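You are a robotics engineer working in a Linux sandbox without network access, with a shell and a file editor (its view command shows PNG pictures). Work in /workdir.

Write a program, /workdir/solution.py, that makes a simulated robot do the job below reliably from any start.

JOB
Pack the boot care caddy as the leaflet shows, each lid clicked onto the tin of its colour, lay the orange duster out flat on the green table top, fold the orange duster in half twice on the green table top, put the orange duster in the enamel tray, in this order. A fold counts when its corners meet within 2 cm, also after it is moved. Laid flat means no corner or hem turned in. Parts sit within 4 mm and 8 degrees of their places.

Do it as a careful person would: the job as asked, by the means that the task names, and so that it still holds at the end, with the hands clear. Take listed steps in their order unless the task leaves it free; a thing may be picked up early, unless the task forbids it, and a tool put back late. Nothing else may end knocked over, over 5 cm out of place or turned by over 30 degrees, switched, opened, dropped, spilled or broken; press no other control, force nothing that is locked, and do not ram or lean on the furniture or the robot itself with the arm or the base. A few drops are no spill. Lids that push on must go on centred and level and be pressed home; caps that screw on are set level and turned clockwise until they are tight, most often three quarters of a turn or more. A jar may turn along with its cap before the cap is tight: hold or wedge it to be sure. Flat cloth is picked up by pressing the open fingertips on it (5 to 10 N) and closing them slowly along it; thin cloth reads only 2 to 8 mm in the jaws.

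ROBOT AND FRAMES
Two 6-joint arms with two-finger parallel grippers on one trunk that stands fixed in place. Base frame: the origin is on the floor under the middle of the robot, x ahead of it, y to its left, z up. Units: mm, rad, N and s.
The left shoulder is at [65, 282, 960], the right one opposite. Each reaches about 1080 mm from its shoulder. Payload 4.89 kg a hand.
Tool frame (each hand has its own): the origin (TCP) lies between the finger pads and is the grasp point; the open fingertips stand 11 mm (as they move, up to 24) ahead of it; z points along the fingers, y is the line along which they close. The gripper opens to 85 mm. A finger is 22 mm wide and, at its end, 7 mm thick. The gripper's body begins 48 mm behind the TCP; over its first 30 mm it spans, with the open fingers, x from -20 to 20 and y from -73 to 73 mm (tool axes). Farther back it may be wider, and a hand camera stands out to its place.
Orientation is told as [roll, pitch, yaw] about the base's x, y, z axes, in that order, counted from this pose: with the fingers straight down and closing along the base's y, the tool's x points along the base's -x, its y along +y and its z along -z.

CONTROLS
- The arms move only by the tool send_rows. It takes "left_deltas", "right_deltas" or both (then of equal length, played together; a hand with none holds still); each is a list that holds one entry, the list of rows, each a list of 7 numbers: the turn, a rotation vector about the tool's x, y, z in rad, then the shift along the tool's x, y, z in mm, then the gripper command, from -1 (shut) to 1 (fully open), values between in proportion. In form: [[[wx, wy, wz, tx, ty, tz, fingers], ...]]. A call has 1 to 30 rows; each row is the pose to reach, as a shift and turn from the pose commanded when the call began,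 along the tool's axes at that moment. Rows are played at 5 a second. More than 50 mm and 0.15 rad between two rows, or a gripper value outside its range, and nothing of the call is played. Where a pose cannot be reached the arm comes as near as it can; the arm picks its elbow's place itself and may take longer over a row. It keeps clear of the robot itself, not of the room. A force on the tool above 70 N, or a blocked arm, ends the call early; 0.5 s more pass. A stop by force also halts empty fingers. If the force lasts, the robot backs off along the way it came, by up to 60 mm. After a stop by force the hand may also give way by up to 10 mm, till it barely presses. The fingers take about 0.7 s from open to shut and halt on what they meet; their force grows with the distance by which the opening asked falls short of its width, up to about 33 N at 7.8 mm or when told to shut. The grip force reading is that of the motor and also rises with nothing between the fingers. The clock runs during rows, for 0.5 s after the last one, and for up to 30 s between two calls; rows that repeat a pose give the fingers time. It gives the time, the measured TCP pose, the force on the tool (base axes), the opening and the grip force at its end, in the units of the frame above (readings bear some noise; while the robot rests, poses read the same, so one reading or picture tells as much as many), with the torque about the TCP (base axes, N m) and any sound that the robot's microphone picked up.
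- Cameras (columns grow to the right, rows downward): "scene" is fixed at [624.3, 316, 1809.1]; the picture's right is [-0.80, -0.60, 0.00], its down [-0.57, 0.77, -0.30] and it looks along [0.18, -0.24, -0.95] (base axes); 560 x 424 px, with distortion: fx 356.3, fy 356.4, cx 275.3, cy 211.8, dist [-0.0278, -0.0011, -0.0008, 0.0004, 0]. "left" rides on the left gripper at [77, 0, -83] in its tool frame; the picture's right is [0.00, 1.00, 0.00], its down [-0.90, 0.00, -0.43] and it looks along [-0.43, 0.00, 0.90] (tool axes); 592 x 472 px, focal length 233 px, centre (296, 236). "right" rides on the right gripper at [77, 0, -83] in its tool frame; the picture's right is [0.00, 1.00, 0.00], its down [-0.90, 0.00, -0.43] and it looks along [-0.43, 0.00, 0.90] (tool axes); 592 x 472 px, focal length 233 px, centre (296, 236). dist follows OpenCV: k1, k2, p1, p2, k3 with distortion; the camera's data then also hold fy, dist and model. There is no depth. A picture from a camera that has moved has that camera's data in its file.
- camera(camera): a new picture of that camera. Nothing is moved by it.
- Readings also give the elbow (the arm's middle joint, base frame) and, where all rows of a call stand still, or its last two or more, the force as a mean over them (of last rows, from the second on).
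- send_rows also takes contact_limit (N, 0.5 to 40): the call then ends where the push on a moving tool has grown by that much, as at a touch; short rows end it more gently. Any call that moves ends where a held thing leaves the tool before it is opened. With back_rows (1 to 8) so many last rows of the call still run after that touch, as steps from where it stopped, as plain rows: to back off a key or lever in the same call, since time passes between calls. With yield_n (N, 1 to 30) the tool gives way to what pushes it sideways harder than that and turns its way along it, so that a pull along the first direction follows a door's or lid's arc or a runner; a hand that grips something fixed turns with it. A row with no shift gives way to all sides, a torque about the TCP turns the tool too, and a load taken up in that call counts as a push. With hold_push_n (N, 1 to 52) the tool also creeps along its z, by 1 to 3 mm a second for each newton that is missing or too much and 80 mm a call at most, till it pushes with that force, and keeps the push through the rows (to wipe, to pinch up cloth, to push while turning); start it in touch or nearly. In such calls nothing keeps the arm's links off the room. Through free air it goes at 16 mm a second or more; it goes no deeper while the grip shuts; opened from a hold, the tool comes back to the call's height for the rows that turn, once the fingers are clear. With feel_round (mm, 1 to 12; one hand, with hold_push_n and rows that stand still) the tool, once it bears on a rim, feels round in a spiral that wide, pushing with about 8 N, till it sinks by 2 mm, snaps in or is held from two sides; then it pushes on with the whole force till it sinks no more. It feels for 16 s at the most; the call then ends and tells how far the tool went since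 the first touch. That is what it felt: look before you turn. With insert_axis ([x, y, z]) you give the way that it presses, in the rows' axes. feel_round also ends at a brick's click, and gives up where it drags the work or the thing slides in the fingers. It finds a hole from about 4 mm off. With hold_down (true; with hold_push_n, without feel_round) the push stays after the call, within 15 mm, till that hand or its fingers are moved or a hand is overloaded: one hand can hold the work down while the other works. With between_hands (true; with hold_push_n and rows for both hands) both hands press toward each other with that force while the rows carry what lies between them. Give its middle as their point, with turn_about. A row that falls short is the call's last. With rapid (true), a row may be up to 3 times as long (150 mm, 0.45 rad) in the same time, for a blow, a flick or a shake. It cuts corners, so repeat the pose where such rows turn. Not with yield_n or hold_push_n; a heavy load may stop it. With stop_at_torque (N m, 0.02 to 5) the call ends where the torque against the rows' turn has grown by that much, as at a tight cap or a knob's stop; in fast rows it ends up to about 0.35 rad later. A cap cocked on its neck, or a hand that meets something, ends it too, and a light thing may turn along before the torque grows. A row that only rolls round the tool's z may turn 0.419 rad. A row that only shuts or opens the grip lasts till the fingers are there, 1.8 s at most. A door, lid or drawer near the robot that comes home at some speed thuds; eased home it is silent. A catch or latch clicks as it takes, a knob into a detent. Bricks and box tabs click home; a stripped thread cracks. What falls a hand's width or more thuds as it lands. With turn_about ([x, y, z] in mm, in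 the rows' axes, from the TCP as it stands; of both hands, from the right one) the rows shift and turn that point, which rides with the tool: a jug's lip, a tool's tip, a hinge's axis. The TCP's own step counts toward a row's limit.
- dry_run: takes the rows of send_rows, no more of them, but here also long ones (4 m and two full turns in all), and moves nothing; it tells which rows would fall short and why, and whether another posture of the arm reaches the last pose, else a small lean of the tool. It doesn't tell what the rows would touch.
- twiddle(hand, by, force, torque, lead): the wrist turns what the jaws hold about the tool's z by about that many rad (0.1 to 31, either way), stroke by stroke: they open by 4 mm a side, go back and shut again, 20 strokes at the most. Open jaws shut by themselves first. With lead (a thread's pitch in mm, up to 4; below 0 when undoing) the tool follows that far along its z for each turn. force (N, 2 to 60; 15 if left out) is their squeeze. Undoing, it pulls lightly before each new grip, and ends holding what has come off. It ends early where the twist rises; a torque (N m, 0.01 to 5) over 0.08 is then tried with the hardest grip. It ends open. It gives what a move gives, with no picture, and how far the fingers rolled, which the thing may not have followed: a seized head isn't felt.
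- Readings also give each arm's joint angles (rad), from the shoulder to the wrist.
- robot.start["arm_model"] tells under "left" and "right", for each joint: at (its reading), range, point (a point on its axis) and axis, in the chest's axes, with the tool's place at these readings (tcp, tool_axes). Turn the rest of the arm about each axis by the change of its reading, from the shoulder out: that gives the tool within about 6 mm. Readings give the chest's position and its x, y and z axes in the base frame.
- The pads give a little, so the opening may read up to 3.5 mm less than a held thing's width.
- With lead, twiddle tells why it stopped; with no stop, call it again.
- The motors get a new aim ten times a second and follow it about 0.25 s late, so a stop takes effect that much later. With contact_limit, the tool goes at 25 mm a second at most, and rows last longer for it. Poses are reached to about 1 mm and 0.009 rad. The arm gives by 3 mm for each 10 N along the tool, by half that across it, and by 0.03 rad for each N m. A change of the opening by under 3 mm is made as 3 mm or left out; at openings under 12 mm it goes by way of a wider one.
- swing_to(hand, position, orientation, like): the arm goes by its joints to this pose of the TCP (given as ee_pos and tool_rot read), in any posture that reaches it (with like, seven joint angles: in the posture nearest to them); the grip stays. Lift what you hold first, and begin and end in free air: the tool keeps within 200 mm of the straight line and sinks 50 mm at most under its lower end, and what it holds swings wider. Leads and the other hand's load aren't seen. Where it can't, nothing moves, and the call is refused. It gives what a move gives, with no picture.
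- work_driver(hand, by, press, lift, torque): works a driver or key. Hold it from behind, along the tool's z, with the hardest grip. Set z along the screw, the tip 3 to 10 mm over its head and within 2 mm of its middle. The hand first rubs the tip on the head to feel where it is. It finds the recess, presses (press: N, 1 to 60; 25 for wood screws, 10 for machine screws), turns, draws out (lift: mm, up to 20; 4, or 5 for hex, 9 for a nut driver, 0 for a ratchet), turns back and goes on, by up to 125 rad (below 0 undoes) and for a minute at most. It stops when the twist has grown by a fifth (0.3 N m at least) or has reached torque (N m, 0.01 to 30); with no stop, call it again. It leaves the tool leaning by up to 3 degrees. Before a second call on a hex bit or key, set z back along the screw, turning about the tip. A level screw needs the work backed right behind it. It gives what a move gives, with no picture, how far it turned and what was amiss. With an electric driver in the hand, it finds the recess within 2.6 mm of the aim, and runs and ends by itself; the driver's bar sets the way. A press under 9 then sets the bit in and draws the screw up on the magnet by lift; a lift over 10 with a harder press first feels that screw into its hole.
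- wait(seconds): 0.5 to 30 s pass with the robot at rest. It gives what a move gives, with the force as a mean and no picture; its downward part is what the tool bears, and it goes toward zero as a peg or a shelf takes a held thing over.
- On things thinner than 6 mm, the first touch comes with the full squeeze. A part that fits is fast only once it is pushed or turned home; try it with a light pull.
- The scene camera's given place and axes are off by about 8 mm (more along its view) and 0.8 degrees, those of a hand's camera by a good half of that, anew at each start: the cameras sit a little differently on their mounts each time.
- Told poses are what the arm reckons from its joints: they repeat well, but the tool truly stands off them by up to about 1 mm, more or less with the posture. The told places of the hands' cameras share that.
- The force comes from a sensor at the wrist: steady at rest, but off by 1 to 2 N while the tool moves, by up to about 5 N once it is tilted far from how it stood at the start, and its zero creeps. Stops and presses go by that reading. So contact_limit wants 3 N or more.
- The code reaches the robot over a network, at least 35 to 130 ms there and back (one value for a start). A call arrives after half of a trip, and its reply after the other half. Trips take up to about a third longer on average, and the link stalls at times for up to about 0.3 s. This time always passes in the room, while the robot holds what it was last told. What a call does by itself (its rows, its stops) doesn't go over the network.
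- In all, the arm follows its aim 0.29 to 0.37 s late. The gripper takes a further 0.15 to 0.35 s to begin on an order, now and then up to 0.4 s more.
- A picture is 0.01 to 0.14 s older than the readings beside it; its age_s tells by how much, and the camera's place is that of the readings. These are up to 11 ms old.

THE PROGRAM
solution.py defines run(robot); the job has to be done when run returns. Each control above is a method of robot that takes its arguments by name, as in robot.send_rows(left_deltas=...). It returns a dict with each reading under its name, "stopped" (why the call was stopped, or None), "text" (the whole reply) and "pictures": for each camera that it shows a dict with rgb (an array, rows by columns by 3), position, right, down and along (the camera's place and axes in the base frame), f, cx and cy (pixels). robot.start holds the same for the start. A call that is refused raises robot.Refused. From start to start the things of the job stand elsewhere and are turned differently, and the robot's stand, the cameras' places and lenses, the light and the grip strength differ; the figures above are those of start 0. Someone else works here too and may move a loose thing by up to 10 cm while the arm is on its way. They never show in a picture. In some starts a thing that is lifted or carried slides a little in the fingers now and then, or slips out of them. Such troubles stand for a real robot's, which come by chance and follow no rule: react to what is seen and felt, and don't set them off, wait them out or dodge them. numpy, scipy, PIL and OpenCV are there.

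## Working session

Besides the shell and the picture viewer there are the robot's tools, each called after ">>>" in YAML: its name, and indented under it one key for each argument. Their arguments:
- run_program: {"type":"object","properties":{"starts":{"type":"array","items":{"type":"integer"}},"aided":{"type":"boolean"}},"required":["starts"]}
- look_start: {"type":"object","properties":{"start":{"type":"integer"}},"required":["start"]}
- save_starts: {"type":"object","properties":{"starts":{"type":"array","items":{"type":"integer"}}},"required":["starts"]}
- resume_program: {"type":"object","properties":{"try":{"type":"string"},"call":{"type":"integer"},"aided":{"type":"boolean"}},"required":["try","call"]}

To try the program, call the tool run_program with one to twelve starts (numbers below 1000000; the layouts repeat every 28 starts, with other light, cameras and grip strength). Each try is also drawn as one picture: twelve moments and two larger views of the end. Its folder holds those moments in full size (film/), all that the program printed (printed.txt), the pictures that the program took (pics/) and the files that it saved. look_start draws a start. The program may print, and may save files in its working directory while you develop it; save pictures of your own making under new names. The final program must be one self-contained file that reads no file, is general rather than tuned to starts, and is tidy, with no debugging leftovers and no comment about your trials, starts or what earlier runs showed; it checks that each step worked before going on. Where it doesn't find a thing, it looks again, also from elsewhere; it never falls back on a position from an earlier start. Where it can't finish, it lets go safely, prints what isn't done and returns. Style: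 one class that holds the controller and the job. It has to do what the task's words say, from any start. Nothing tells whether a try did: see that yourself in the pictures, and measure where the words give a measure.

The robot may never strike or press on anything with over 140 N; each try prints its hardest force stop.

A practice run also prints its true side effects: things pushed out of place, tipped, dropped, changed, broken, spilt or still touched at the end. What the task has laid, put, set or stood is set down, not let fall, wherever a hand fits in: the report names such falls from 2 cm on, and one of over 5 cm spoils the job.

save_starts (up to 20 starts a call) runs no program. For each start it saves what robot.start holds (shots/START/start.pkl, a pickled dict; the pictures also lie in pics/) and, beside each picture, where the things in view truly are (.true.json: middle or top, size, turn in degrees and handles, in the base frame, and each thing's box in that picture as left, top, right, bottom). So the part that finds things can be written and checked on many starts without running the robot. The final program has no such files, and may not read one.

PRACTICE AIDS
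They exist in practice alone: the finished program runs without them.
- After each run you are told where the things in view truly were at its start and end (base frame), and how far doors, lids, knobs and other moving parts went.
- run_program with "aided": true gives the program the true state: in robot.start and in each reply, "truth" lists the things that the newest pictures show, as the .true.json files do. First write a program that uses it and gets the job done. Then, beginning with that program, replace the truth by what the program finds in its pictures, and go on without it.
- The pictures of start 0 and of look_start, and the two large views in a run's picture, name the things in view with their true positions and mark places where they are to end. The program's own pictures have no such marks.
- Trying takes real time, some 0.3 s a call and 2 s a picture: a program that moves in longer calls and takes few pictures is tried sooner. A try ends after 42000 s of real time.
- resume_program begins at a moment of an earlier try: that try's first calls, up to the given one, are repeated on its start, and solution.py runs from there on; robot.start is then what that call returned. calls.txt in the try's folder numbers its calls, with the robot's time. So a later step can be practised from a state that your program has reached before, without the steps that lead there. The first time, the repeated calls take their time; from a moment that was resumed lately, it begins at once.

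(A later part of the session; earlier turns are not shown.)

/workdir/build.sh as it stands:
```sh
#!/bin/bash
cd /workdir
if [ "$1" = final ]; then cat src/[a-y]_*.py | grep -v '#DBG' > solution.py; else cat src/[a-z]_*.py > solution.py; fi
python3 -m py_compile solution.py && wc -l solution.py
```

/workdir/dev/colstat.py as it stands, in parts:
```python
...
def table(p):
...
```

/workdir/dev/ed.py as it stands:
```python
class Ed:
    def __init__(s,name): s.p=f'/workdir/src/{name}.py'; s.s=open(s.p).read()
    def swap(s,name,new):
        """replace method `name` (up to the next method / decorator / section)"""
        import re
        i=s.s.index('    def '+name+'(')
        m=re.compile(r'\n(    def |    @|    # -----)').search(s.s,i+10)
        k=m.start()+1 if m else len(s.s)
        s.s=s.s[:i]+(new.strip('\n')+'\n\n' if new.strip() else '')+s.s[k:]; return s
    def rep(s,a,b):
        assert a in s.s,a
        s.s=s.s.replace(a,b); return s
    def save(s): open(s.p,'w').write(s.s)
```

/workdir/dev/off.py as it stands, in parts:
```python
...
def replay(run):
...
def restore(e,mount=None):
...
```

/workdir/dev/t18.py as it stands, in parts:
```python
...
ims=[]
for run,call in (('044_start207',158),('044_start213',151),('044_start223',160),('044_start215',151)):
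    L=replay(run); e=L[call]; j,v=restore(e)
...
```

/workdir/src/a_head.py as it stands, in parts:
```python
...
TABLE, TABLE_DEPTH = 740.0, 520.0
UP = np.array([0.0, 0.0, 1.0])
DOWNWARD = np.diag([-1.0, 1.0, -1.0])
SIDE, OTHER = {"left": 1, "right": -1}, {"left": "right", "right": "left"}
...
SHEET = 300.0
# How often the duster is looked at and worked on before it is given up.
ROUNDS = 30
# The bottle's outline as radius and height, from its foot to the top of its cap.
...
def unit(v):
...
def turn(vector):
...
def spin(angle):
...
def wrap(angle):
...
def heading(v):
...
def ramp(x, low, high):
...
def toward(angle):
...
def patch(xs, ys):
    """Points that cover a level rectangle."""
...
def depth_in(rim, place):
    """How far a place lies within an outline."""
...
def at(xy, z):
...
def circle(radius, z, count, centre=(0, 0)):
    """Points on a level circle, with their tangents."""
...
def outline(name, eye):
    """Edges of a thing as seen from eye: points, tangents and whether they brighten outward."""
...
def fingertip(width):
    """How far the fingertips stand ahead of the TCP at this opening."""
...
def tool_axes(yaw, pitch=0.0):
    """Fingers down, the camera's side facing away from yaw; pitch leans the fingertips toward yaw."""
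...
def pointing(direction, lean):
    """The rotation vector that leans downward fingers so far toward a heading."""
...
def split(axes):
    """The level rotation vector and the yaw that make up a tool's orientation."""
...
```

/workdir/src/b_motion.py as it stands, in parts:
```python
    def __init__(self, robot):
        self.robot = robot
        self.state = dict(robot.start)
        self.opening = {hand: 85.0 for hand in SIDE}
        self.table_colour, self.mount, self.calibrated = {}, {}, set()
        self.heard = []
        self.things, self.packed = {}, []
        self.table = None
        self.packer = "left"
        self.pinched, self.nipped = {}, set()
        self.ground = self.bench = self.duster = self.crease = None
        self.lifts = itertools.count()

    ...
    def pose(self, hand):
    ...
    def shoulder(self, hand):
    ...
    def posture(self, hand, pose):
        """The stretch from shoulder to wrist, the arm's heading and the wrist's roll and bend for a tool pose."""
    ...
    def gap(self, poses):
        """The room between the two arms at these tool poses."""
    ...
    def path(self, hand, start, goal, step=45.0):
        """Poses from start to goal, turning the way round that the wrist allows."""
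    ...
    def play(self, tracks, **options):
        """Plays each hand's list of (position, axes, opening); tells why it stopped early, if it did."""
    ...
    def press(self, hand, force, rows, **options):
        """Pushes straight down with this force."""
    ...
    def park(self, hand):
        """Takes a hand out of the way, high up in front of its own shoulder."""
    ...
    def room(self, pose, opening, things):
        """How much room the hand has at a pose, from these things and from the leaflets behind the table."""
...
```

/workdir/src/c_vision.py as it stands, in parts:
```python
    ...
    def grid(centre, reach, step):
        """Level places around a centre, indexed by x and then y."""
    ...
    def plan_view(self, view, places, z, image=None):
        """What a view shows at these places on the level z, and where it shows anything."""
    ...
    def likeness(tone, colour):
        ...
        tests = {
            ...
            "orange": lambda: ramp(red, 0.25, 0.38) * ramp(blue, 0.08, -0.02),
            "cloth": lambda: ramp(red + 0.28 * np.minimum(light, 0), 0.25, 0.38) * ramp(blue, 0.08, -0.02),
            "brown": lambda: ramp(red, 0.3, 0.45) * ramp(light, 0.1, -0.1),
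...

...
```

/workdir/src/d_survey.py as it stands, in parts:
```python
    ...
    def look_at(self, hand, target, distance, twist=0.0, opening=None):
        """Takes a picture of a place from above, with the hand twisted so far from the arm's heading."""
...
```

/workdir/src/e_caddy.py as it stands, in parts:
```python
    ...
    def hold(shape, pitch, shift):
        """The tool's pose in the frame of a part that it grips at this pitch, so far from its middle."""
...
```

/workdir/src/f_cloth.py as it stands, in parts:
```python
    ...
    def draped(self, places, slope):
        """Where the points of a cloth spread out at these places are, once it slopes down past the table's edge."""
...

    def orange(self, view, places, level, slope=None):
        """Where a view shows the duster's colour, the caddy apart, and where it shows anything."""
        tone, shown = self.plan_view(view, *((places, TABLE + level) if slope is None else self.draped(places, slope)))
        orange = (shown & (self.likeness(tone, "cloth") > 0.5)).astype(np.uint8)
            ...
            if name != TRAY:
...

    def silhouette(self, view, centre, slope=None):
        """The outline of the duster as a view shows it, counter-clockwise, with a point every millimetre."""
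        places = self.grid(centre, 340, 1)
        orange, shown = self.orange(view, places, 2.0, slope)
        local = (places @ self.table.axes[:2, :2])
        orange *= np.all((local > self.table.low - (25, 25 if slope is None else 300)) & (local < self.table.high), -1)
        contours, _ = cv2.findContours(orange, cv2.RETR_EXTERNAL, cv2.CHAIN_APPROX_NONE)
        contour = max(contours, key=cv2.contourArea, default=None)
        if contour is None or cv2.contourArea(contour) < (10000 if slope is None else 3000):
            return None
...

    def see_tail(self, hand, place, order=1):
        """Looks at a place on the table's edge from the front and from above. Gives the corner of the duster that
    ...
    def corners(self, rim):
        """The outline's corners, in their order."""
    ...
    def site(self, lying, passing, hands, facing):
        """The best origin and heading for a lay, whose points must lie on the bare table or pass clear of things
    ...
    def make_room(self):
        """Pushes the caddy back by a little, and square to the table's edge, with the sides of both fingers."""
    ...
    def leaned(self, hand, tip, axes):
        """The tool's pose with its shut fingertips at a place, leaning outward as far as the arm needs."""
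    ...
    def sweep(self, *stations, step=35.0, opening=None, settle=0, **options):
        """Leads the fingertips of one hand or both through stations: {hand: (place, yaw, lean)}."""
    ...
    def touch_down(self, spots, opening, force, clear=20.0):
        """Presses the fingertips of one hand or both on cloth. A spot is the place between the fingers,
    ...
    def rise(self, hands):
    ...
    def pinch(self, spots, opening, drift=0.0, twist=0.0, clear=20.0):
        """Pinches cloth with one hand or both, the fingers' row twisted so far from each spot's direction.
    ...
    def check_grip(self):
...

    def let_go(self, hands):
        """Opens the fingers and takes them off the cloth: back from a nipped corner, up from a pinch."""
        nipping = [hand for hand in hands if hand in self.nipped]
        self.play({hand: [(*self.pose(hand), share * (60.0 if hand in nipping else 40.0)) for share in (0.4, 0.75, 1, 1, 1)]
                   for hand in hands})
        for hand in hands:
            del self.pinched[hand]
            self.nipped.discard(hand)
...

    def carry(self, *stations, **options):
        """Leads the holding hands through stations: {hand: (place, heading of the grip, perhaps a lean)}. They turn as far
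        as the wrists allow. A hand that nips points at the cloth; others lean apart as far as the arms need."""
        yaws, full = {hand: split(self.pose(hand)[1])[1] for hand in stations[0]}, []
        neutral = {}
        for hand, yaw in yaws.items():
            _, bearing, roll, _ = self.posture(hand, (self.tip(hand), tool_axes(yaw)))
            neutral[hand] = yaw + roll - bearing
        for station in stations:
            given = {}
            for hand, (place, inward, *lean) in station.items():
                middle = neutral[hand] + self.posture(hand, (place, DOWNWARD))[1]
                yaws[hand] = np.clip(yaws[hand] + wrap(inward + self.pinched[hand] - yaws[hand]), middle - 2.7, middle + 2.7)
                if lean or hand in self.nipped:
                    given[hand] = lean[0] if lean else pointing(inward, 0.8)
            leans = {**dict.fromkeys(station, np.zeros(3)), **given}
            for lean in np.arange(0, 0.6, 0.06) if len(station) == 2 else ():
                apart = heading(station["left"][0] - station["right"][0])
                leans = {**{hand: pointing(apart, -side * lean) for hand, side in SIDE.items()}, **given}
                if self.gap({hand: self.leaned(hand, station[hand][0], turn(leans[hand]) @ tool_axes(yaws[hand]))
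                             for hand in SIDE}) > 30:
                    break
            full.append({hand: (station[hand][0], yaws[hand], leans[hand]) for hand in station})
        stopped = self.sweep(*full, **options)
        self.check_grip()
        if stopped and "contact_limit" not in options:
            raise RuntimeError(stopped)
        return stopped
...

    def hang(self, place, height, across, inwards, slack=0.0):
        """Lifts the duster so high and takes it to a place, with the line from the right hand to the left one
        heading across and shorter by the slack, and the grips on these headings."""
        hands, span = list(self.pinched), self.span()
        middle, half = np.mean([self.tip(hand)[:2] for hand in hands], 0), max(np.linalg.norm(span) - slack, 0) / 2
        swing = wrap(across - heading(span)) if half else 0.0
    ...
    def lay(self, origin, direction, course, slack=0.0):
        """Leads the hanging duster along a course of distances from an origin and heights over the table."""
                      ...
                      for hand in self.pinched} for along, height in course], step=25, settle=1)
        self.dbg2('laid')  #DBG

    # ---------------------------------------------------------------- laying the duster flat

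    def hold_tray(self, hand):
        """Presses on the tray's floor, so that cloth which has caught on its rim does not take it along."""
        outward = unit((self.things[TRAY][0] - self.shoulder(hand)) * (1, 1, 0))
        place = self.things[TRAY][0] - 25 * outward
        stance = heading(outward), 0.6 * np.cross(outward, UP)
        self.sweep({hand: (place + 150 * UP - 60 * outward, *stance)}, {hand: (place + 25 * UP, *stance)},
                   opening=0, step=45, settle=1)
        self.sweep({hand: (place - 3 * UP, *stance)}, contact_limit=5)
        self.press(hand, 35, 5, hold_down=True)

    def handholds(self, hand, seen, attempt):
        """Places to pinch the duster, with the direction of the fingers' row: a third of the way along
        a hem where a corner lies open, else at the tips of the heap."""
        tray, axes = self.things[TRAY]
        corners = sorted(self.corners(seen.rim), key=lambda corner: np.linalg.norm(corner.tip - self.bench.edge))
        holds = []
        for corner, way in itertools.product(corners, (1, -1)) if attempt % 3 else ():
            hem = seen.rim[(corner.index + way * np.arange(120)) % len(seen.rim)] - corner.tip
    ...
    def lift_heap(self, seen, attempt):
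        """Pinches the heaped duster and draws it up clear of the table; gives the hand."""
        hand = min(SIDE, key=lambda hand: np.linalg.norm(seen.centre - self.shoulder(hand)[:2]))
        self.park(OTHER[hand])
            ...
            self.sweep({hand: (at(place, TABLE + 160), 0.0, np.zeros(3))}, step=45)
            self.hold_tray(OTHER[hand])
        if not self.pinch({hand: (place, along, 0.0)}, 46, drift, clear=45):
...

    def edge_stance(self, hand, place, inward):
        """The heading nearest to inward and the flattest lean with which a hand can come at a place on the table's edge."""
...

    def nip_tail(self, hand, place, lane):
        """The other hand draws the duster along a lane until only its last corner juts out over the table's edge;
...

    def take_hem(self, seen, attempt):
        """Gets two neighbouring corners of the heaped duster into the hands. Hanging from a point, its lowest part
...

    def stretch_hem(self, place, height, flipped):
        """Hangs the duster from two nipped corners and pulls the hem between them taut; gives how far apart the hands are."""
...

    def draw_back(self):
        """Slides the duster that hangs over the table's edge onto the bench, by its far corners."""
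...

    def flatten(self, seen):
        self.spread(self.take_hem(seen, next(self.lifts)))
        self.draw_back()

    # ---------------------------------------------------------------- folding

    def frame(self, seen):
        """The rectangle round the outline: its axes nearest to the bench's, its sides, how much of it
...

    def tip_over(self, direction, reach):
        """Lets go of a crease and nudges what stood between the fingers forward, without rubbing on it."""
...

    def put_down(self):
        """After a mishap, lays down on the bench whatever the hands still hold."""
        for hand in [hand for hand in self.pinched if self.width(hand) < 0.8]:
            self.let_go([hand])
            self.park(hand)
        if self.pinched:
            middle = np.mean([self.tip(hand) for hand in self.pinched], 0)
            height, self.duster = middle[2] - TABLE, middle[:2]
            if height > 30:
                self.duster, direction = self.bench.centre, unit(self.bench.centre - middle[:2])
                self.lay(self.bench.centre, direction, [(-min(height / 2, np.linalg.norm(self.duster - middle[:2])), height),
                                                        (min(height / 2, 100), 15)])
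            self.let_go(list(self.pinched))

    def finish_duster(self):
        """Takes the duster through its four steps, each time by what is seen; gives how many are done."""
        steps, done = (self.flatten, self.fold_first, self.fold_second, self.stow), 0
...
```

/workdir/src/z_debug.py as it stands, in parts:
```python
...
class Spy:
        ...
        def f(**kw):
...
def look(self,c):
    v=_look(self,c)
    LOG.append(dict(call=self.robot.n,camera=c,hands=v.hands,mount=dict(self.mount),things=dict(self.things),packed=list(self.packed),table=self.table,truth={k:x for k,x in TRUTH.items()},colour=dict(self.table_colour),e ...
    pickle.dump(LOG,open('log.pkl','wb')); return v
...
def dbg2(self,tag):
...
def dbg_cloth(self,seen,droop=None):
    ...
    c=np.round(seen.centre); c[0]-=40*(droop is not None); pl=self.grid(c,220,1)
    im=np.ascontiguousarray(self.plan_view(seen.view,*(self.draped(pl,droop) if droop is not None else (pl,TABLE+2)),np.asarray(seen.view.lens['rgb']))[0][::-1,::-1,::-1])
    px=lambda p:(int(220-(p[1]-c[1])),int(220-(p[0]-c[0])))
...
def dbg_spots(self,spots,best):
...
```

View /workdir/v/a.png

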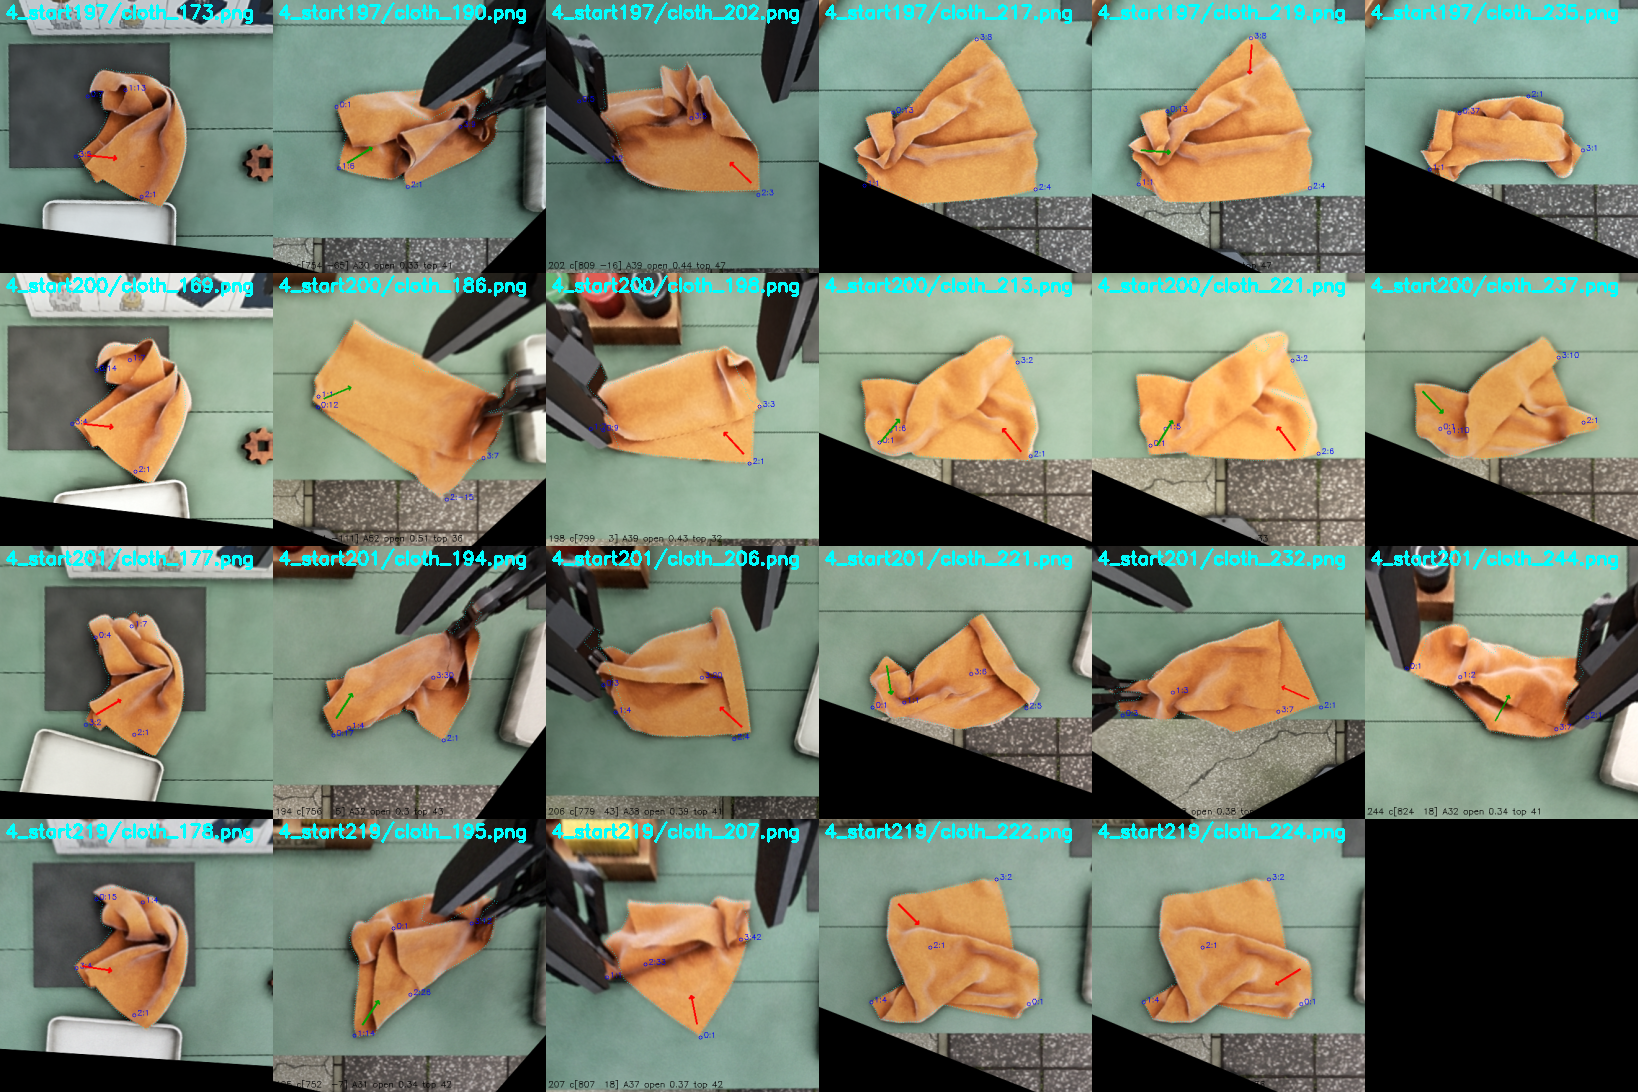

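```bash
cd /workdir && for s in 196 203 205 215; do echo $s; grep -E "pinched|taut" runs/044_start$s/dbg.txt | head -4 | sed -E 's/ r=[0-9]+//; s/F \[[^]]*\]//g; s/ +/ /g' | cut -c1-150; done
cat > dev/t22.py <<'E'
from off import *
ims=[]
for run,call in [('044_start205',213),('044_start205',211),('044_start200',221),('044_start196',239),('044_start215',387),('044_start203',236),('044_start219',224),('044_start201',221),('044_start197',219),('056_start196',27)]:
    e=replay(run)[call]; j,v=restore(e); j.bench=e['extra']['bench']
    pl=j.grid(j.bench.centre,220,1); tone,shown=j.plan_view(v,pl,TABLE+2)
    rgb=j.plan_view(v,pl,TABLE+2,np.asarray(v.lens['rgb']))[0]
    r,b,l=np.moveaxis(tone,-1,0)
    m=ndimage.binary_erosion(shown&(r-b>0.3)&(r>0.1),iterations=6)
    t=ndimage.binary_erosion(shown&(abs(r)<0.08)&(abs(b)<0.1)&(pl[...,0]>600),iterations=4)
    q=lambda a:np.percentile(a,[1,50,99])
    print(run,call,e['camera'],'cloth r',q(r[m]),'b',q(b[m]),'l',q(l[m]),'r-b',q((r-b)[m]),'rgb',np.median(rgb[m],0),'| table r',q(r[t]),'r-b',q((r-b)[t]))
E
cd dev && python3 t22.py
```

```text
196
168 t=280 pinched left tip [ 711.3 -210.3 749.2] w 0.0 | right tip [ 903.7 -275.6 744.1] w 3.1 |
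181 t=316 pinched left tip [726.8 137. 742.9] w 2.4 | right tip [830.6 -34.7 752.5] w 3.1 |
193 t=345 pinched left tip [785.1 175.5 754. ] w 2.4 | right tip [724.2 74.1 742.6] w 2.0 |
196 t=352 taut left tip [ 865.8 137.1 1034.7] w 2.4 | right tip [ 866. -32.3 1035.3] w 2.0 |
203
199 t=353 pinched left tip [ 736.1 -358. 749.4] w 0.0 | right tip [ 917.1 -312.9 745. ] w 4.1 |
212 t=390 pinched left tip [669.5 -28.5 740.7] w 2.3 | right tip [ 668.9 -225.1 753.6] w 4.1 |
224 t=418 pinched left tip [783.4 122. 752.1] w 2.3 | right tip [760.9 -61.2 740.9] w 2.0 |
227 t=425 taut left tip [ 867.5 93.8 1035.1] w 2.3 | right tip [ 866.2 -93.4 1034.1] w 2.0 |
205
168 t=291 pinched left tip [ 720.1 -294.3 749.2] w 0.0 | right tip [ 889.7 -339.8 744.7] w 3.6 |
181 t=329 pinched left tip [716.9 51.4 740.4] w 2.3 | right tip [ 785.5 -130.3 751.8] w 3.6 |
193 t=357 pinched left tip [784.4 121.3 751.4] w 2.3 | right tip [766.4 -76.1 740.7] w 0.0 |
201 t=375 pinched left tip [784.4 121.3 751.4] w 2.3 | right tip [749.5 -92.4 740.9] w 2.6 |
215
352 t=538 pinched right tip [ 907.4 -308.5 744.6] w 3.7 |
363 t=570 pinched left tip [744.7 113.1 740.5] w 2.5 | right tip [900.6 -31.8 752.5] w 3.7 |
375 t=600 pinched left tip [782. 232.4 751.9] w 2.5 | right tip [750.2 77.9 741.6] w 2.5 |
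378 t=607 taut left tip [ 866.2 181.6 1035.6] w 2.5 | right tip [ 867.4 24.7 1035.5] w 1.9 |
044_start205 213 left cloth r [0.25 0.32 0.52] b [-0.51 -0.42 -0.22] l [-0.35 -0.02  0.04] r-b [0.51 0.73 1.03] rgb [255. 214. 124.] | table r [-0.05  0.02  0.04] r-b [-0.01  0.02  0.03]
044_start205 211 left cloth r [0.31 0.38 0.55] b [-0.52 -0.43 -0.23] l [-0.46 -0.03  0.04] r-b [0.58 0.8  1.07] rgb [255. 200. 115.] | table r [-0.05  0.02  0.04] r-b [-0.02  0.01  0.03]
044_start200 221 left cloth r [0.29 0.45 0.75] b [-0.53 -0.43 -0.13] l [-1.4  -0.06  0.12] r-b [0.44 0.87 1.27] rgb [253. 181.  99.] | table r [-0.02  0.02  0.04] r-b [-0.01  0.    0.04]
044_start196 239 left cloth r [0.43 0.54 0.61] b [-0.52 -0.47 -0.21] l [-0.58 -0.03  0.08] r-b [0.68 1.01 1.12] rgb [211. 150.  80.] | table r [-0.04  0.    0.04] r-b [-0.02  0.01  0.03]
044_start215 387 left cloth r [0.39 0.48 0.57] b [-0.51 -0.45 -0.2 ] l [-0.75 -0.03  0.08] r-b [0.6  0.93 1.07] rgb [230. 168.  93.] | table r [-0.03  0.01  0.04] r-b [-0.02  0.    0.02]
044_start203 236 left cloth r [0.21 0.48 0.77] b [-0.72 -0.44 -0.1 ] l [-0.97 -0.04  0.25] r-b [0.45 0.92 1.31] rgb [247. 174. 100.] | table r [-0.03  0.02  0.05] r-b [-0.01  0.01  0.03]
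044_start219 224 left cloth r [0.32 0.51 0.79] b [-0.59 -0.44 -0.11] l [-0.94 -0.07  0.11] r-b [0.46 0.95 1.33] rgb [212. 147.  84.] | table r [-0.03  0.01  0.05] r-b [-0.02  0.01  0.04]
044_start201 221 left cloth r [0.38 0.52 0.97] b [-0.75 -0.43 -0.09] l [-1.46 -0.13  0.06] r-b [0.51 0.94 1.7 ] rgb [216. 144.  80.] | table r [-0.03  0.01  0.04] r-b [-0.02  0.    0.03]
044_start197 219 left cloth r [0.41 0.57 0.9 ] b [-0.61 -0.46 -0.12] l [-0.94 -0.08  0.08] r-b [0.57 1.02 1.5 ] rgb [233. 165.  95.] | table r [-0.03  0.01  0.03] r-b [-0.02  0.01  0.03]
056_start196 27 left cloth r [0.5  0.59 0.67] b [-0.53 -0.48 -0.22] l [-0.48 -0.02  0.07] r-b [0.76 1.07 1.19] rgb [192. 131.  68.] | table r [-0.04  0.    0.04] r-b [-0.02  0.01  0.03]
```

```bash
cd /workdir && python3 - <<'E'
import sys,re; sys.path.insert(0,'dev')
from ed import Ed
c=Ed('c_vision')
c.rep('''"cloth": lambda: ramp(red + 0.28 * np.minimum(light, 0), 0.25, 0.38) * ramp(blue, 0.08, -0.02),''',
'''"cloth": lambda: (ramp(red - blue + 0.3 * np.minimum(light, 0), 0.3, 0.44) * ramp(red, 0.1, 0.2)
                              * ramp(blue, 0.03, -0.07)),''').save()
e=Ed('f_cloth')
for n in ('draped','see_tail','tail_in','edge_stance','nip','nip_tail','take_hem','stretch_hem','draw_back','slide'): e.swap(n,'')
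e.rep('def orange(self, view, places, level, slope=None):','def orange(self, view, places, level):')
e.rep('self.plan_view(view, *((places, TABLE + level) if slope is None else self.draped(places, slope)))','self.plan_view(view, places, TABLE + level)')
e.rep('def silhouette(self, view, centre, slope=None):','def silhouette(self, view, centre):')
e.rep('self.orange(view, places, 2.0, slope)','self.orange(view, places, 2.0)')
e.rep('self.table.low - (25, 25 if slope is None else 300))','self.table.low - 25)')
e.rep('(10000 if slope is None else 3000)','10000')
e.swap('let_go','''
    def let_go(self, hands):
        self.play({hand: [(*self.pose(hand), opening) for opening in (15.0, 30.0, 40.0, 40.0, 40.0)] for hand in hands})
        for hand in hands:
            del self.pinched[hand]
        self.rise(hands)
''')
e.swap('carry','''
    def carry(self, *stations, **options):
        """Leads the pinching hands through stations: {hand: (place, heading of the pinch)}. They turn as far
        as the wrists allow, and two hands lean away from each other as far as the arms need."""
        yaws, full = {hand: split(self.pose(hand)[1])[1] for hand in stations[0]}, []
        neutral = {}
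        for hand, yaw in yaws.items():
            _, bearing, roll, _ = self.posture(hand, (self.tip(hand), tool_axes(yaw)))
            neutral[hand] = yaw + roll - bearing
        for station in stations:
            for hand, (place, inward) in station.items():
                middle = neutral[hand] + self.posture(hand, (place, DOWNWARD))[1]
                yaws[hand] = np.clip(yaws[hand] + wrap(inward + self.pinched[hand] - yaws[hand]), middle - 2.7, middle + 2.7)
            leans = dict.fromkeys(station, np.zeros(3))
            for lean in np.arange(0, 0.6, 0.06) if len(station) == 2 else ():
                apart = heading(station["left"][0] - station["right"][0])
                leans = {hand: pointing(apart, -side * lean) for hand, side in SIDE.items()}
                if self.gap({hand: self.leaned(hand, station[hand][0], turn(leans[hand]) @ tool_axes(yaws[hand]))
                             for hand in SIDE}) > 30:
                    break
            full.append({hand: (place, yaws[hand], leans[hand]) for hand, (place, _) in station.items()})
        stopped = self.sweep(*full, **options)
        self.check_grip()
        if stopped and "contact_limit" not in options:
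            raise RuntimeError(stopped)
        return stopped
''')
e.rep('''def hang(self, place, height, across, inwards, slack=0.0):
        """Lifts the duster so high and takes it to a place, with the line from the right hand to the left one
        heading across and shorter by the slack, and the grips on these headings."""''','''def hang(self, place, height, across, inwards):
        """Lifts the duster so high and takes it to a place, with the line from the right hand to the left one
        heading across, and the pinches on these headings."""''')
e.rep("max(np.linalg.norm(span) - slack, 0) / 2","np.linalg.norm(span) / 2")
e.rep('''        self.dbg2('laid')  #DBG

    # ---------------------------------------------------------------- laying the duster flat
''','''        self.dbg2('laid')  #DBG

    def glide(self, places, pivot, course):
        """Slides and turns the duster under the shut fingertips of both hands, which press on these places.
        The course lists where the pivot goes and how far the duster has turned by then."""
        row = unit(places["left"] - places["right"])
        self.touch_down({hand: (place, row, course[-1][1]) for hand, place in places.items()}, 0.0, 5.0)
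        steps = [(pivot, 0.0)]
        for goal, swing in course:
            start, turned = steps[-1]
            count = int(max(np.linalg.norm(goal - start) / 15, abs(swing - turned) / 0.1)) + 1
            steps += [(start + share * (goal - start), turned + share * (swing - turned))
                      for share in np.arange(1, count + 1) / count]
        self.play({hand: [(at(place, 0) + spin(swing) @ (self.pose(hand)[0] - at(pivot, 0)), spin(swing) @ self.pose(hand)[1], 0.0)
                          for place, swing in steps[1:] + steps[-1:]] for hand in places}, hold_push_n=5.0)
        self.dbg2('glided')  #DBG
        self.rise(places)
        self.duster = course[-1][0]

    # ---------------------------------------------------------------- opening the duster out
''')
e.swap('spread','''
    def trail(self, end, direction, length):
        """Drags out on the table a duster that hangs by up to length, until the hands are at the end."""
        self.lay(end, direction, [(-length - 70, length + 15), (10 - length, length - 35), (-20, 22), (0, 12)])
        self.duster = end - direction * length / 2

    def pinch_trailing(self, hand, expected, direction, swing):
        """With the other hand still holding, finds the corner that trails against a direction and pinches it.
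        Where the cloth does not rise, it tries the other way across."""
        seen = self.silhouette(self.look_at(hand, at(expected, TABLE), 300, opening=85), expected)
        self.dbg_cloth(seen)  #DBG
        if seen is None:
            raise RuntimeError("the duster's corner is not to be seen")
        corner = self.corner(seen.rim, np.argmin(seen.rim @ direction))
        for twist, opening in ((0, 48), (np.pi / 2, 48), (0, 72)):
            if self.pinch({hand: (corner.tip + (18 + opening / 2) * corner.inward, corner.inward, swing)},
                          opening, 0.0 if twist else 0.5, twist):
                return
        raise RuntimeError("the duster's corner was not caught")

    def take_hem(self, seen, attempt):
        """Gets two neighbouring corners of the heaped duster into the hands. Dragged from any point, it trails a corner;
        dragged from that corner and that point, it trails the next. This goes on while a hand holds several layers."""
        older = self.lift_heap(seen, attempt)
        end, direction, _ = self.site(patch((-340, -200), (-50, 50)), patch((-440, 30), (-100, 100)),
                                      {older: [(0, 0), (-400, 0)], OTHER[older]: [(-280, 0)]}, SIDE[older] * 1.3)
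        direction = toward(direction)
        self.carry({older: (at(end - 420 * direction, TABLE + 390), self.inward(older))}, settle=2)
        self.trail(end, direction, 350)
        self.pinch_trailing(OTHER[older], end - 280 * direction, direction, 0.0)
        for lap in range(3):
            side = SIDE[older]
            direction = heading(self.bench.ahead) - (0.6 if lap else 0.4) * side
            end = self.bench.centre + 80 * toward(direction)
            self.hang(end - 315 * toward(direction), 285, direction + np.pi / 2, {})
            self.trail(end, toward(direction), 245)
            self.let_go([older])
            self.pinch_trailing(older, self.tip(OTHER[older])[:2] - 230 * toward(direction - 0.5 * side),
                                toward(direction + 0.3 * side * bool(lap)), -0.5 * side)
            older = OTHER[older]
            if self.width(older) < 2.7 and self.width(OTHER[older]) < 3.7:
                break

    def spread(self):
        """Stretches the duster between two neighbouring corners and lays it out toward the robot."""
        edge, ahead, aside = self.bench.edge, self.bench.ahead, self.bench.aside
        place, length = edge + 275 * ahead, SHEET - 50
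        self.hang(place, length + 45, heading(aside), {hand: heading(-side * aside) for hand, side in SIDE.items()})
        self.carry({hand: (at(place + SIDE[hand] * 115 * aside, TABLE + length + 45), self.inward(hand)) for hand in SIDE},
                   contact_limit=4)
        self.dbg2('taut')  #DBG
        self.lay(edge, ahead, [(275, length + 12), (185, length - 45), (55, 22)], slack=6)
        self.let_go(list(SIDE))
        self.duster = self.bench.centre

    # ---------------------------------------------------------------- smoothing the duster

    def frame(self, seen):
        """The rectangle round the outline that is square to its straight stretches: its axes nearest to the bench's,
        its sides, how much of it the duster fills and how far the outline stays from its corners."""
        chords = heading((np.roll(seen.rim, -15, 0) - np.roll(seen.rim, 15, 0)).T)
        yaws = heading(self.bench.ahead) + np.radians(np.arange(-45, 45, 0.5))
        yaw = yaws[np.exp(12 * np.cos(4 * (chords - yaws[:, None]))).sum(1).argmax()]
        axes = spin(yaw)[:2, :2]
        low, high = (seen.rim @ axes).min(0), (seen.rim @ axes).max(0)
        box = np.array(list(itertools.product(*zip(low, high)))) @ axes.T
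        depth, width = high - low
        return SimpleNamespace(yaw=yaw, ahead=axes[:, 0], aside=axes[:, 1], centre=box.mean(0), depth=depth, width=width,
                               fill=seen.area / depth / width, miss=np.linalg.norm(seen.rim - box[:, None], axis=-1).min(1).max())

    @staticmethod
    def hem(seen, facing):
        """Points along the place where the hem that faces this way belongs, and how far the duster falls short of each."""
        axes = spin(facing)[:2, :2]
        out, along = (seen.rim @ axes).T
        lanes, line = np.linspace(along.min() + 5, along.max() - 5, 25), out.min() + SHEET
        lack = np.clip([line - out[abs(along - lane) < 3].max() for lane in lanes], 0, 110)
        return np.c_[np.full(len(lanes), line), lanes] @ axes.T, lack

    @staticmethod
    def on_cloth(seen, place):
        """A place, drawn toward the duster's middle until it lies well within the outline."""
        return next((spot for spot in np.linspace(place, seen.centre, 30) if depth_in(seen.rim, spot) > 22), seen.centre)

    def turn_round(self, seen, frame, swing, goal):
        """Turns the duster on the table and takes its middle to a goal, by way of the place with most room."""
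        places, bare, clear = self.ground
        cost = (np.maximum(215 - clear, 0) + 0.3 * np.maximum(215 - bare, 0) + 0.1 * np.linalg.norm(places - goal, axis=-1)
                + 5 * np.maximum(90 - (places - self.bench.edge) @ self.bench.ahead, 0))
        detour = (places[np.unravel_index(cost.argmin(), cost.shape)] - (frame.centre + goal) / 2) * min(abs(swing), 1)
        row = toward(heading(self.bench.aside) - swing / 2)
        self.glide({hand: self.on_cloth(seen, frame.centre + side * 105 * row) for hand, side in SIDE.items()}, frame.centre,
                   [(frame.centre + share * (goal - frame.centre) + np.sin(np.pi * share) * detour, share * swing)
                    for share in np.linspace(0, 1, 7)[1:]])
        self.tried = [(facing + swing, method) for facing, method in self.tried]

    def wipe(self, seen, frame, facing):
        """Slides most of the duster out over the table's edge and back, which unrolls what is tucked under it."""
        edge, ahead = self.bench.edge, self.bench.ahead
        pivot = frame.centre + (frame.depth - SHEET) / 2 * frame.ahead
        places = {hand: self.on_cloth(seen, pivot + 85 * frame.ahead + side * (frame.width / 2 - 40) * frame.aside)
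                  for hand, side in SIDE.items()}
        swing = wrap(heading(ahead) - frame.yaw)
        out = edge + (25 - min((place - pivot) @ frame.ahead for place in places.values())) * ahead
        self.glide(places, pivot, [(out, swing), (out, swing), (self.bench.centre, swing)])

    def comb(self, seen, frame, facing):
        """Pins one side of the duster and passes the other hand's fingertips outward just above it,
        which unrolls what is turned over on top."""
        outward, (points, lack) = toward(facing), self.hem(seen, facing)
        hand = "left" if outward @ self.bench.aside > 0 else "right"
        pin = self.on_cloth(seen, points.mean(0) - (SHEET - 25) * outward)
        self.pin(OTHER[hand], pin, facing, 85)
        lanes = [lane for lane in range(0, len(points), 6) if lack[max(lane - 3, 0):lane + 4].max() > 0.25 * lack.max()]
        for lane in sorted(lanes, key=lambda lane: lack[lane]):
            start = pin + 100 * outward + 0.6 * (points[lane] - points.mean(0))
            way = unit(points[lane] - start)
            yaw = heading(way) - SIDE[hand] * np.pi / 2
            end = points[lane] + 15 * way
            while self.room(self.leaned(hand, at(end, TABLE + 3), tool_axes(yaw)), 0, self.things) < 5 < (end - start) @ way:
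                end = end - 3 * way

            def station(place, height):
                return {hand: (at(place, TABLE + height), yaw, np.zeros(3))}

            self.dbg_spots({hand: ((start + end) / 2, (end - start) / 46)}, None)  #DBG
            self.sweep(station(start, 50), station(start, 12), step=45, opening=0, settle=1)
            self.sweep(station(start + 5 * way, 3.2), station(end, 3.2), step=13, settle=1)
            self.sweep(station(end, 55))
        self.rise(SIDE)

    def smooth(self, seen):
        """Works on the side of the duster that lacks most, in a way that has not been tried there since it last grew.
        The side is turned to the robot for wiping and to the left or right for combing. Tells whether a way was left."""
        frame, ahead, ways = self.frame(seen), heading(self.bench.ahead), []
        if seen.area > self.largest + 0.015 * SHEET ** 2:
            self.largest, self.tried = seen.area, [way for way in self.tried[-1:] if way[1] == self.wipe]
        for facing in frame.yaw + np.arange(4) * np.pi / 2:
            lack = self.hem(seen, facing)[1]
            flaw = (lack.mean() + lack.max()) / 2
            self.P(' side', round(np.degrees(wrap(facing))), round(flaw, 1), lack[::3].round())  #DBG
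            for method, goal in ((self.wipe, np.pi), (self.comb, np.pi / 2), (self.comb, -np.pi / 2)):
                swing = wrap(ahead + goal - facing)
                if flaw > 4 and not any(method == used and abs(wrap(facing - faced)) < 0.8 for faced, used in self.tried):
                    ways.append((flaw / (1 + 0.25 * abs(swing)), facing, swing, method))
        if ways:
            _, facing, swing, method = max(ways, key=lambda way: way[0])
            goal = self.bench.centre - (SHEET - np.ptp(seen.rim @ toward(facing))) / 2 * toward(facing + swing)
            self.P('SMOOTH', method.__name__, round(np.degrees(wrap(facing))), 'swing', round(np.degrees(swing)), goal - frame.centre)  #DBG
            if abs(swing) > 0.35 or np.linalg.norm(goal - frame.centre) > (70 if method == self.wipe else 35):
                self.turn_round(seen, frame, np.clip(swing, -1.7, 1.7), goal)
            else:
                self.tried.append((facing, method))
                method(seen, frame, facing)
        return bool(ways)
''')
e.swap('flatten','''
    def flatten(self, seen):
        if seen.area < 0.56 * SHEET ** 2 or not self.smooth(seen):
            self.largest, self.tried = 0.0, []
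            self.take_hem(seen, next(self.lifts))
            self.spread()
''')
# drop the old frame
i=e.s.rindex('    def frame(self, seen):'); k=e.s.index('    def tip_over(')
e.s=e.s[:i]+e.s[k:]
e.swap('hold_tray','''
    def pin(self, hand, place, direction, opening, force=20):
        """Holds something down at a place with the fingertips, which lean toward a heading to leave the other hand room."""
        stance = direction, pointing(direction, 0.55)
        tip = at(place, TABLE + 5) + (fingertip(0) - fingertip(opening)) * (turn(stance[1]) @ -UP)
        self.sweep({hand: (tip + at(-50 * toward(direction), 140), *stance)}, {hand: (tip + 20 * UP, *stance)},
                   opening=opening, step=45, settle=1)
        self.sweep({hand: (tip - 6 * UP, *stance)}, contact_limit=5)
        self.press(hand, force, 5, hold_down=True)
        self.dbg2('pinned')  #DBG
''')
e.rep('''            self.hold_tray(OTHER[hand])''','''            outward = unit((tray - self.shoulder(OTHER[hand]))[:2])
            self.pin(OTHER[hand], tray[:2] - 25 * outward, heading(outward), 0, 35)''')
e.rep('''"""Pinches the heaped duster and draws it up clear of the table; gives the hand."""''','''"""Pinches the heaped duster and draws it up clear of the table; gives the hand.
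        The other one holds the tray down where the cloth may have caught on its rim."""''')
e.swap('put_down','''
    def put_down(self):
        """After a mishap, lays down on the bench whatever the hands still hold."""
        for hand in [hand for hand in self.pinched if self.width(hand) < 0.8]:
            self.let_go([hand])
            self.park(hand)
        if self.pinched:
            edge, ahead = self.bench.edge, self.bench.ahead
            middle = np.mean([self.tip(hand) for hand in self.pinched], 0)
            height, self.duster = middle[2] - TABLE, middle[:2]
            if height > 30 or (middle[:2] - edge) @ ahead < 50:
                self.lay(middle[:2], ahead, [(0, max(height, 70))])
                self.lay(edge, ahead, [(110, max(height, 70)), (190, 15)])
                self.duster = self.bench.centre
            self.let_go(list(self.pinched))
''')
e.save()
h=Ed('b_motion'); h.rep('self.pinched, self.nipped = {}, set()','self.pinched = {}\n        self.largest, self.tried = 0.0, []').save()
z=Ed('z_debug'); z.rep(',nipped=set(self.nipped)','').rep("*(self.draped(pl,droop) if droop is not None else (pl,TABLE+2))","pl,TABLE+2").save()
a=Ed('a_head'); a.rep('ROUNDS = 30','ROUNDS = 40').save()
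E
./build.sh; cat > dev/t22.py <<'E'
from off import *
ims=[]
for run,call in [('044_start205',213),('044_start196',205),('044_start196',239),('044_start215',387),('044_start203',236),('055_start196',33),('056_start196',12),('056_start196',27),('044_start219',224),('044_start200',221),('044_start201',221),('044_start197',219)]:
    e=replay(run)[call]; j,v=restore(e); j.bench=e['extra']['bench']
    seen=j.silhouette(v,j.bench.centre); f=j.frame(seen)
    c=np.round(seen.centre); pl=j.grid(c,200,1); tone,shown=j.plan_view(v,pl,TABLE+2)
    g=ndimage.gaussian_gradient_magnitude(tone[...,2],1.2)
    inside=np.zeros(pl.shape[:2],np.uint8); cv2.fillPoly(inside,[(seen.rim-pl[0,0])[:,::-1].astype(np.int32)],1); d=ndimage.distance_transform_edt(inside)
    out=[]
    for k in range(4):
        fa=f.yaw+k*np.pi/2; pts,lack=j.hem(seen,fa)
        ax=spin(fa)[:2,:2]; o,al=np.moveaxis(pl@ax,-1,0); P=pts@ax
        L=np.interp(al,P[:,1],lack); band=(d>9)&(L>0.3*lack.max())&(P[0,0]-o<2*L+25)
        out.append(f'{(lack.mean()+lack.max())/2:.0f}/{100*np.percentile(g[band],97) if band.any() else 0:.1f}')
    print(run,call,f'A {seen.area/900:.0f} yaw {np.degrees(f.yaw):.0f} {f.depth:.0f}x{f.width:.0f} fill {f.fill:.3f} miss {f.miss:.0f} far,left,near,right',out)
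    im=np.ascontiguousarray(j.plan_view(v,pl,TABLE+2,np.asarray(v.lens['rgb']))[0][::-1,::-1,::-1])
    im[((g>0.02)&(d>9))[::-1,::-1]]=(255,0,0)
    for q in seen.rim[::3]: cv2.circle(im,(int(200-(q[1]-c[1])),int(200-(q[0]-c[0]))),0,(0,0,0),-1)
    ims.append(im)
cv2.imwrite('/workdir/v/a.png',cv2.resize(np.vstack([np.hstack(ims[i:i+4]) for i in range(0,12,4)]),None,fx=.8,fy=.8,interpolation=cv2.INTER_AREA))
E
cd dev && python3 t22.py
```

```text
Sorry: IndentationError: expected an indented block after function definition on line 1184 (solution.py, line 1185)Traceback (most recent call last):
  File "/workdir/dev/t22.py", line 1, in <module>
    from off import *
  File "/workdir/dev/off.py", line 7, in <module>
    exec(compile(src,'sol','exec'),globals())
         ~~~~~~~^^^^^^^^^^^^^^^^^^
  File "sol", line 1185
    """Drags out on the table a duster that hangs by up to length, until the hands are at the end."""
IndentationError: expected an indented block after function definition on line 1184
```

View /workdir/v/a.png

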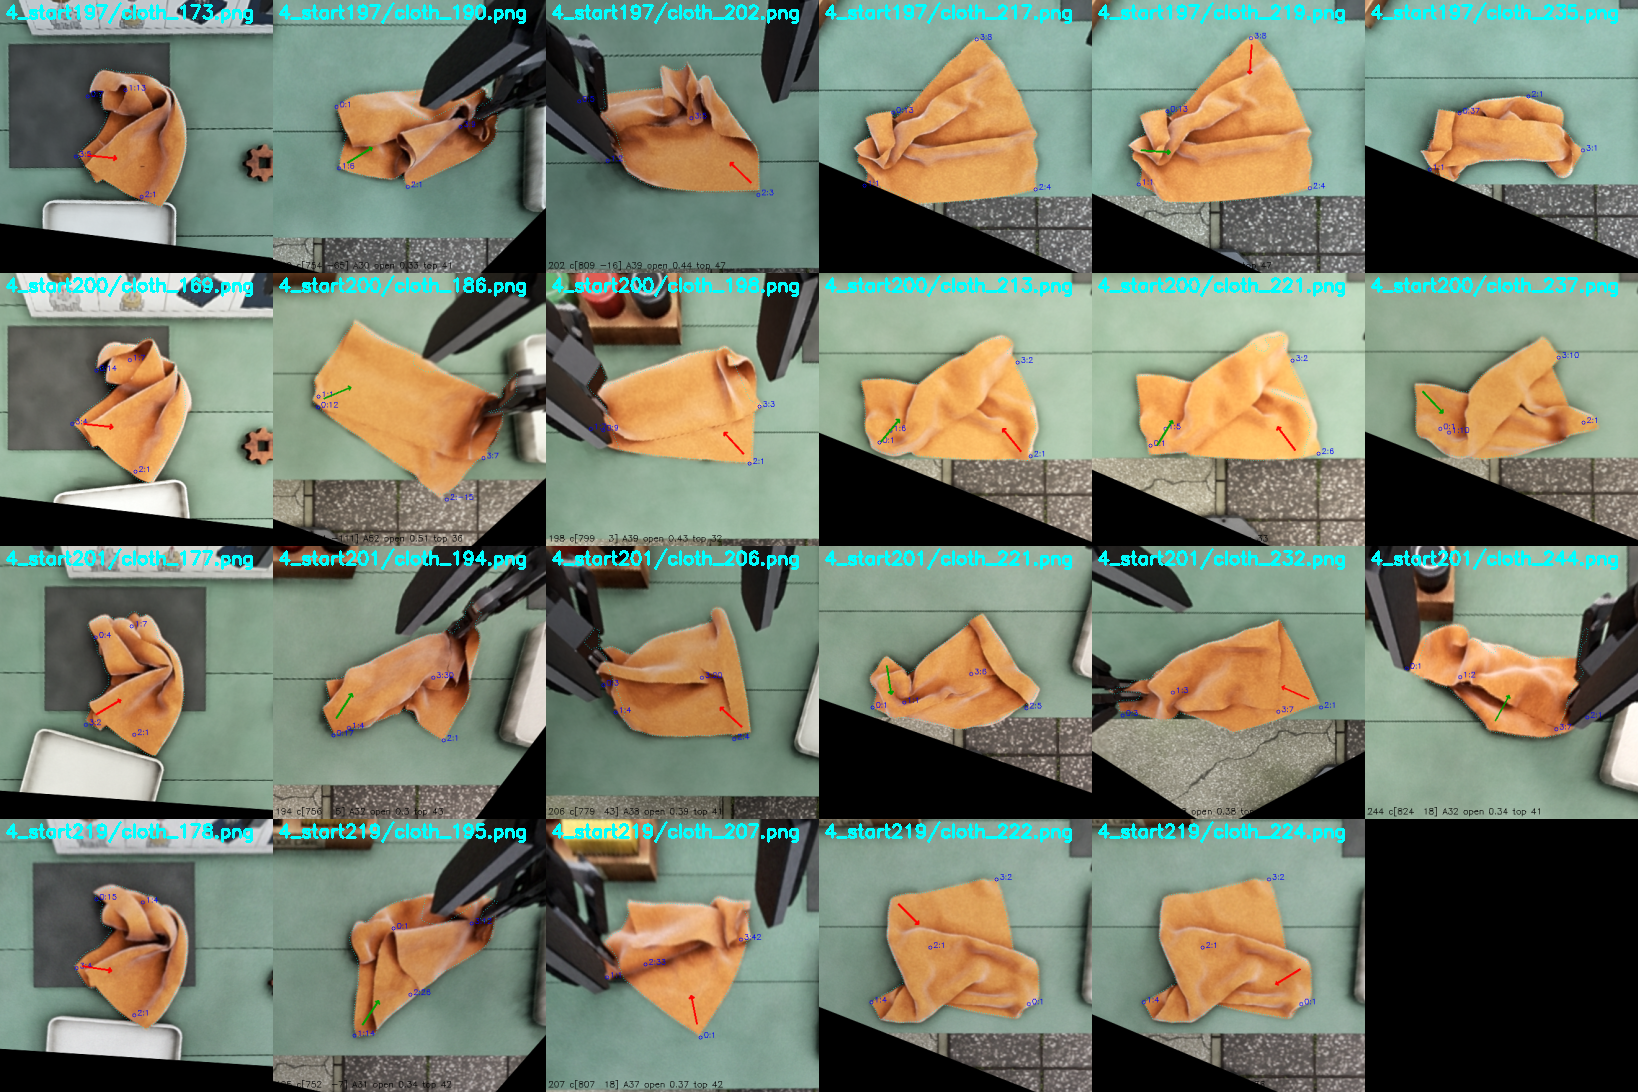

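```bash
cd /workdir && python3 - <<'E'
import sys,re; sys.path.insert(0,'dev')
from ed import Ed
e=Ed('f_cloth'); s=e.s; old=open('dev/f_cloth_v3.txt').read()
i=s.index('            def trail(self'); k=s.index('    def make_room(')
block=s[i+8:k]
a=old.index('            def spread(points)'); b=old.index('    def make_room(')
s=s[:i]+old[a:b].replace('spread(','placed(')+s[k:]
i=s.index('    def spread(self, unsure)'); k=s.index('    def flatten(')
e.s=s[:i]+block+s[k:]
e.save()
print(e.s.count('def frame('),e.s.count('def spread('))
E
sed -i "s/i=s.s.index('    def '+name+'(')/i=s.s.index('\\\\n    def '+name+'(')+1/" dev/ed.py; ./build.sh; grep -n "^    def " src/f_cloth.py | sed 's/(self.*//; s/ *def / /' | tr '\n' ' '; cd dev && python3 t22.py
```

```text
1 1
1919 solution.py
4: orange 19: silhouette 40: spot_duster 52: see_duster 72: fit_tray 80: see_tray 109: corner(rim, index): 123: corners 133: map_ground 146: site 174: make_room 191: choose_bench 211: prepare_bench 224: tip 229: leaned 243: sweep 263: stances 278: touch_down 303: rise 307: pinch 328: check_grip 332: inward 336: let_go 342: carry 368: span 371: hang 387: lay 394: glide 413: pin 423: handholds 440: lift_heap 466: trail 471: pinch_trailing 485: take_hem 508: spread 522: frame 536: hem(seen, facing): 545: on_cloth(seen, place): 549: turn_round 561: wipe 571: comb 596: smooth 621: flatten 629: tip_over 638: pinch_crease 649: fold 662: fold_first 667: tray_hand 673: fold_second 677: gateway 689: steer 700: stow 718: progress 732: put_down 747: finish_duster 044_start205 213 A 83 yaw -2 283x298 fill 0.892 miss 48 far,left,near,right ['30/2.2', '38/2.6', '53/2.3', '64/1.2']
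044_start196 205 A 69 yaw -5 290x262 fill 0.813 miss 50 far,left,near,right ['68/7.0', '79/1.7', '61/13.1', '88/11.5']
044_start196 239 A 73 yaw -1 319x244 fill 0.842 miss 47 far,left,near,right ['62/2.7', '85/1.5', '2/1.7', '90/2.0']
044_start215 387 A 79 yaw -1 271x290 fill 0.908 miss 43 far,left,near,right ['51/2.8', '34/1.9', '77/1.9', '67/1.4']
044_start203 236 A 69 yaw 7 289x269 fill 0.798 miss 45 far,left,near,right ['76/3.2', '71/7.9', '45/7.4', '77/5.2']
055_start196 33 A 54 yaw 22 323x200 fill 0.750 miss 70 far,left,near,right ['67/2.8', '106/3.2', '62/0.6', '110/4.8']
056_start196 12 A 73 yaw -1 319x244 fill 0.843 miss 47 far,left,near,right ['62/3.1', '85/1.7', '2/1.9', '90/2.3']
056_start196 27 A 97 yaw -1 300x299 fill 0.968 miss 17 far,left,near,right ['3/1.2', '16/2.2', '9/2.1', '4/1.5']
044_start219 224 A 48 yaw 12 236x275 fill 0.669 miss 63 far,left,near,right ['96/5.4', '91/5.6', '100/8.1', '62/5.1']
044_start200 221 A 46 yaw 3 203x290 fill 0.706 miss 56 far,left,near,right ['109/5.4', '77/1.7', '107/4.8', '45/3.3']
044_start201 221 A 32 yaw 35 193x235 fill 0.630 miss 89 far,left,near,right ['110/13.3', '102/11.0', '110/14.3', '93/16.2']
044_start197 219 A 58 yaw 4 262x292 fill 0.678 miss 113 far,left,near,right ['100/13.8', '84/7.1', '78/8.3', '54/3.0']
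```

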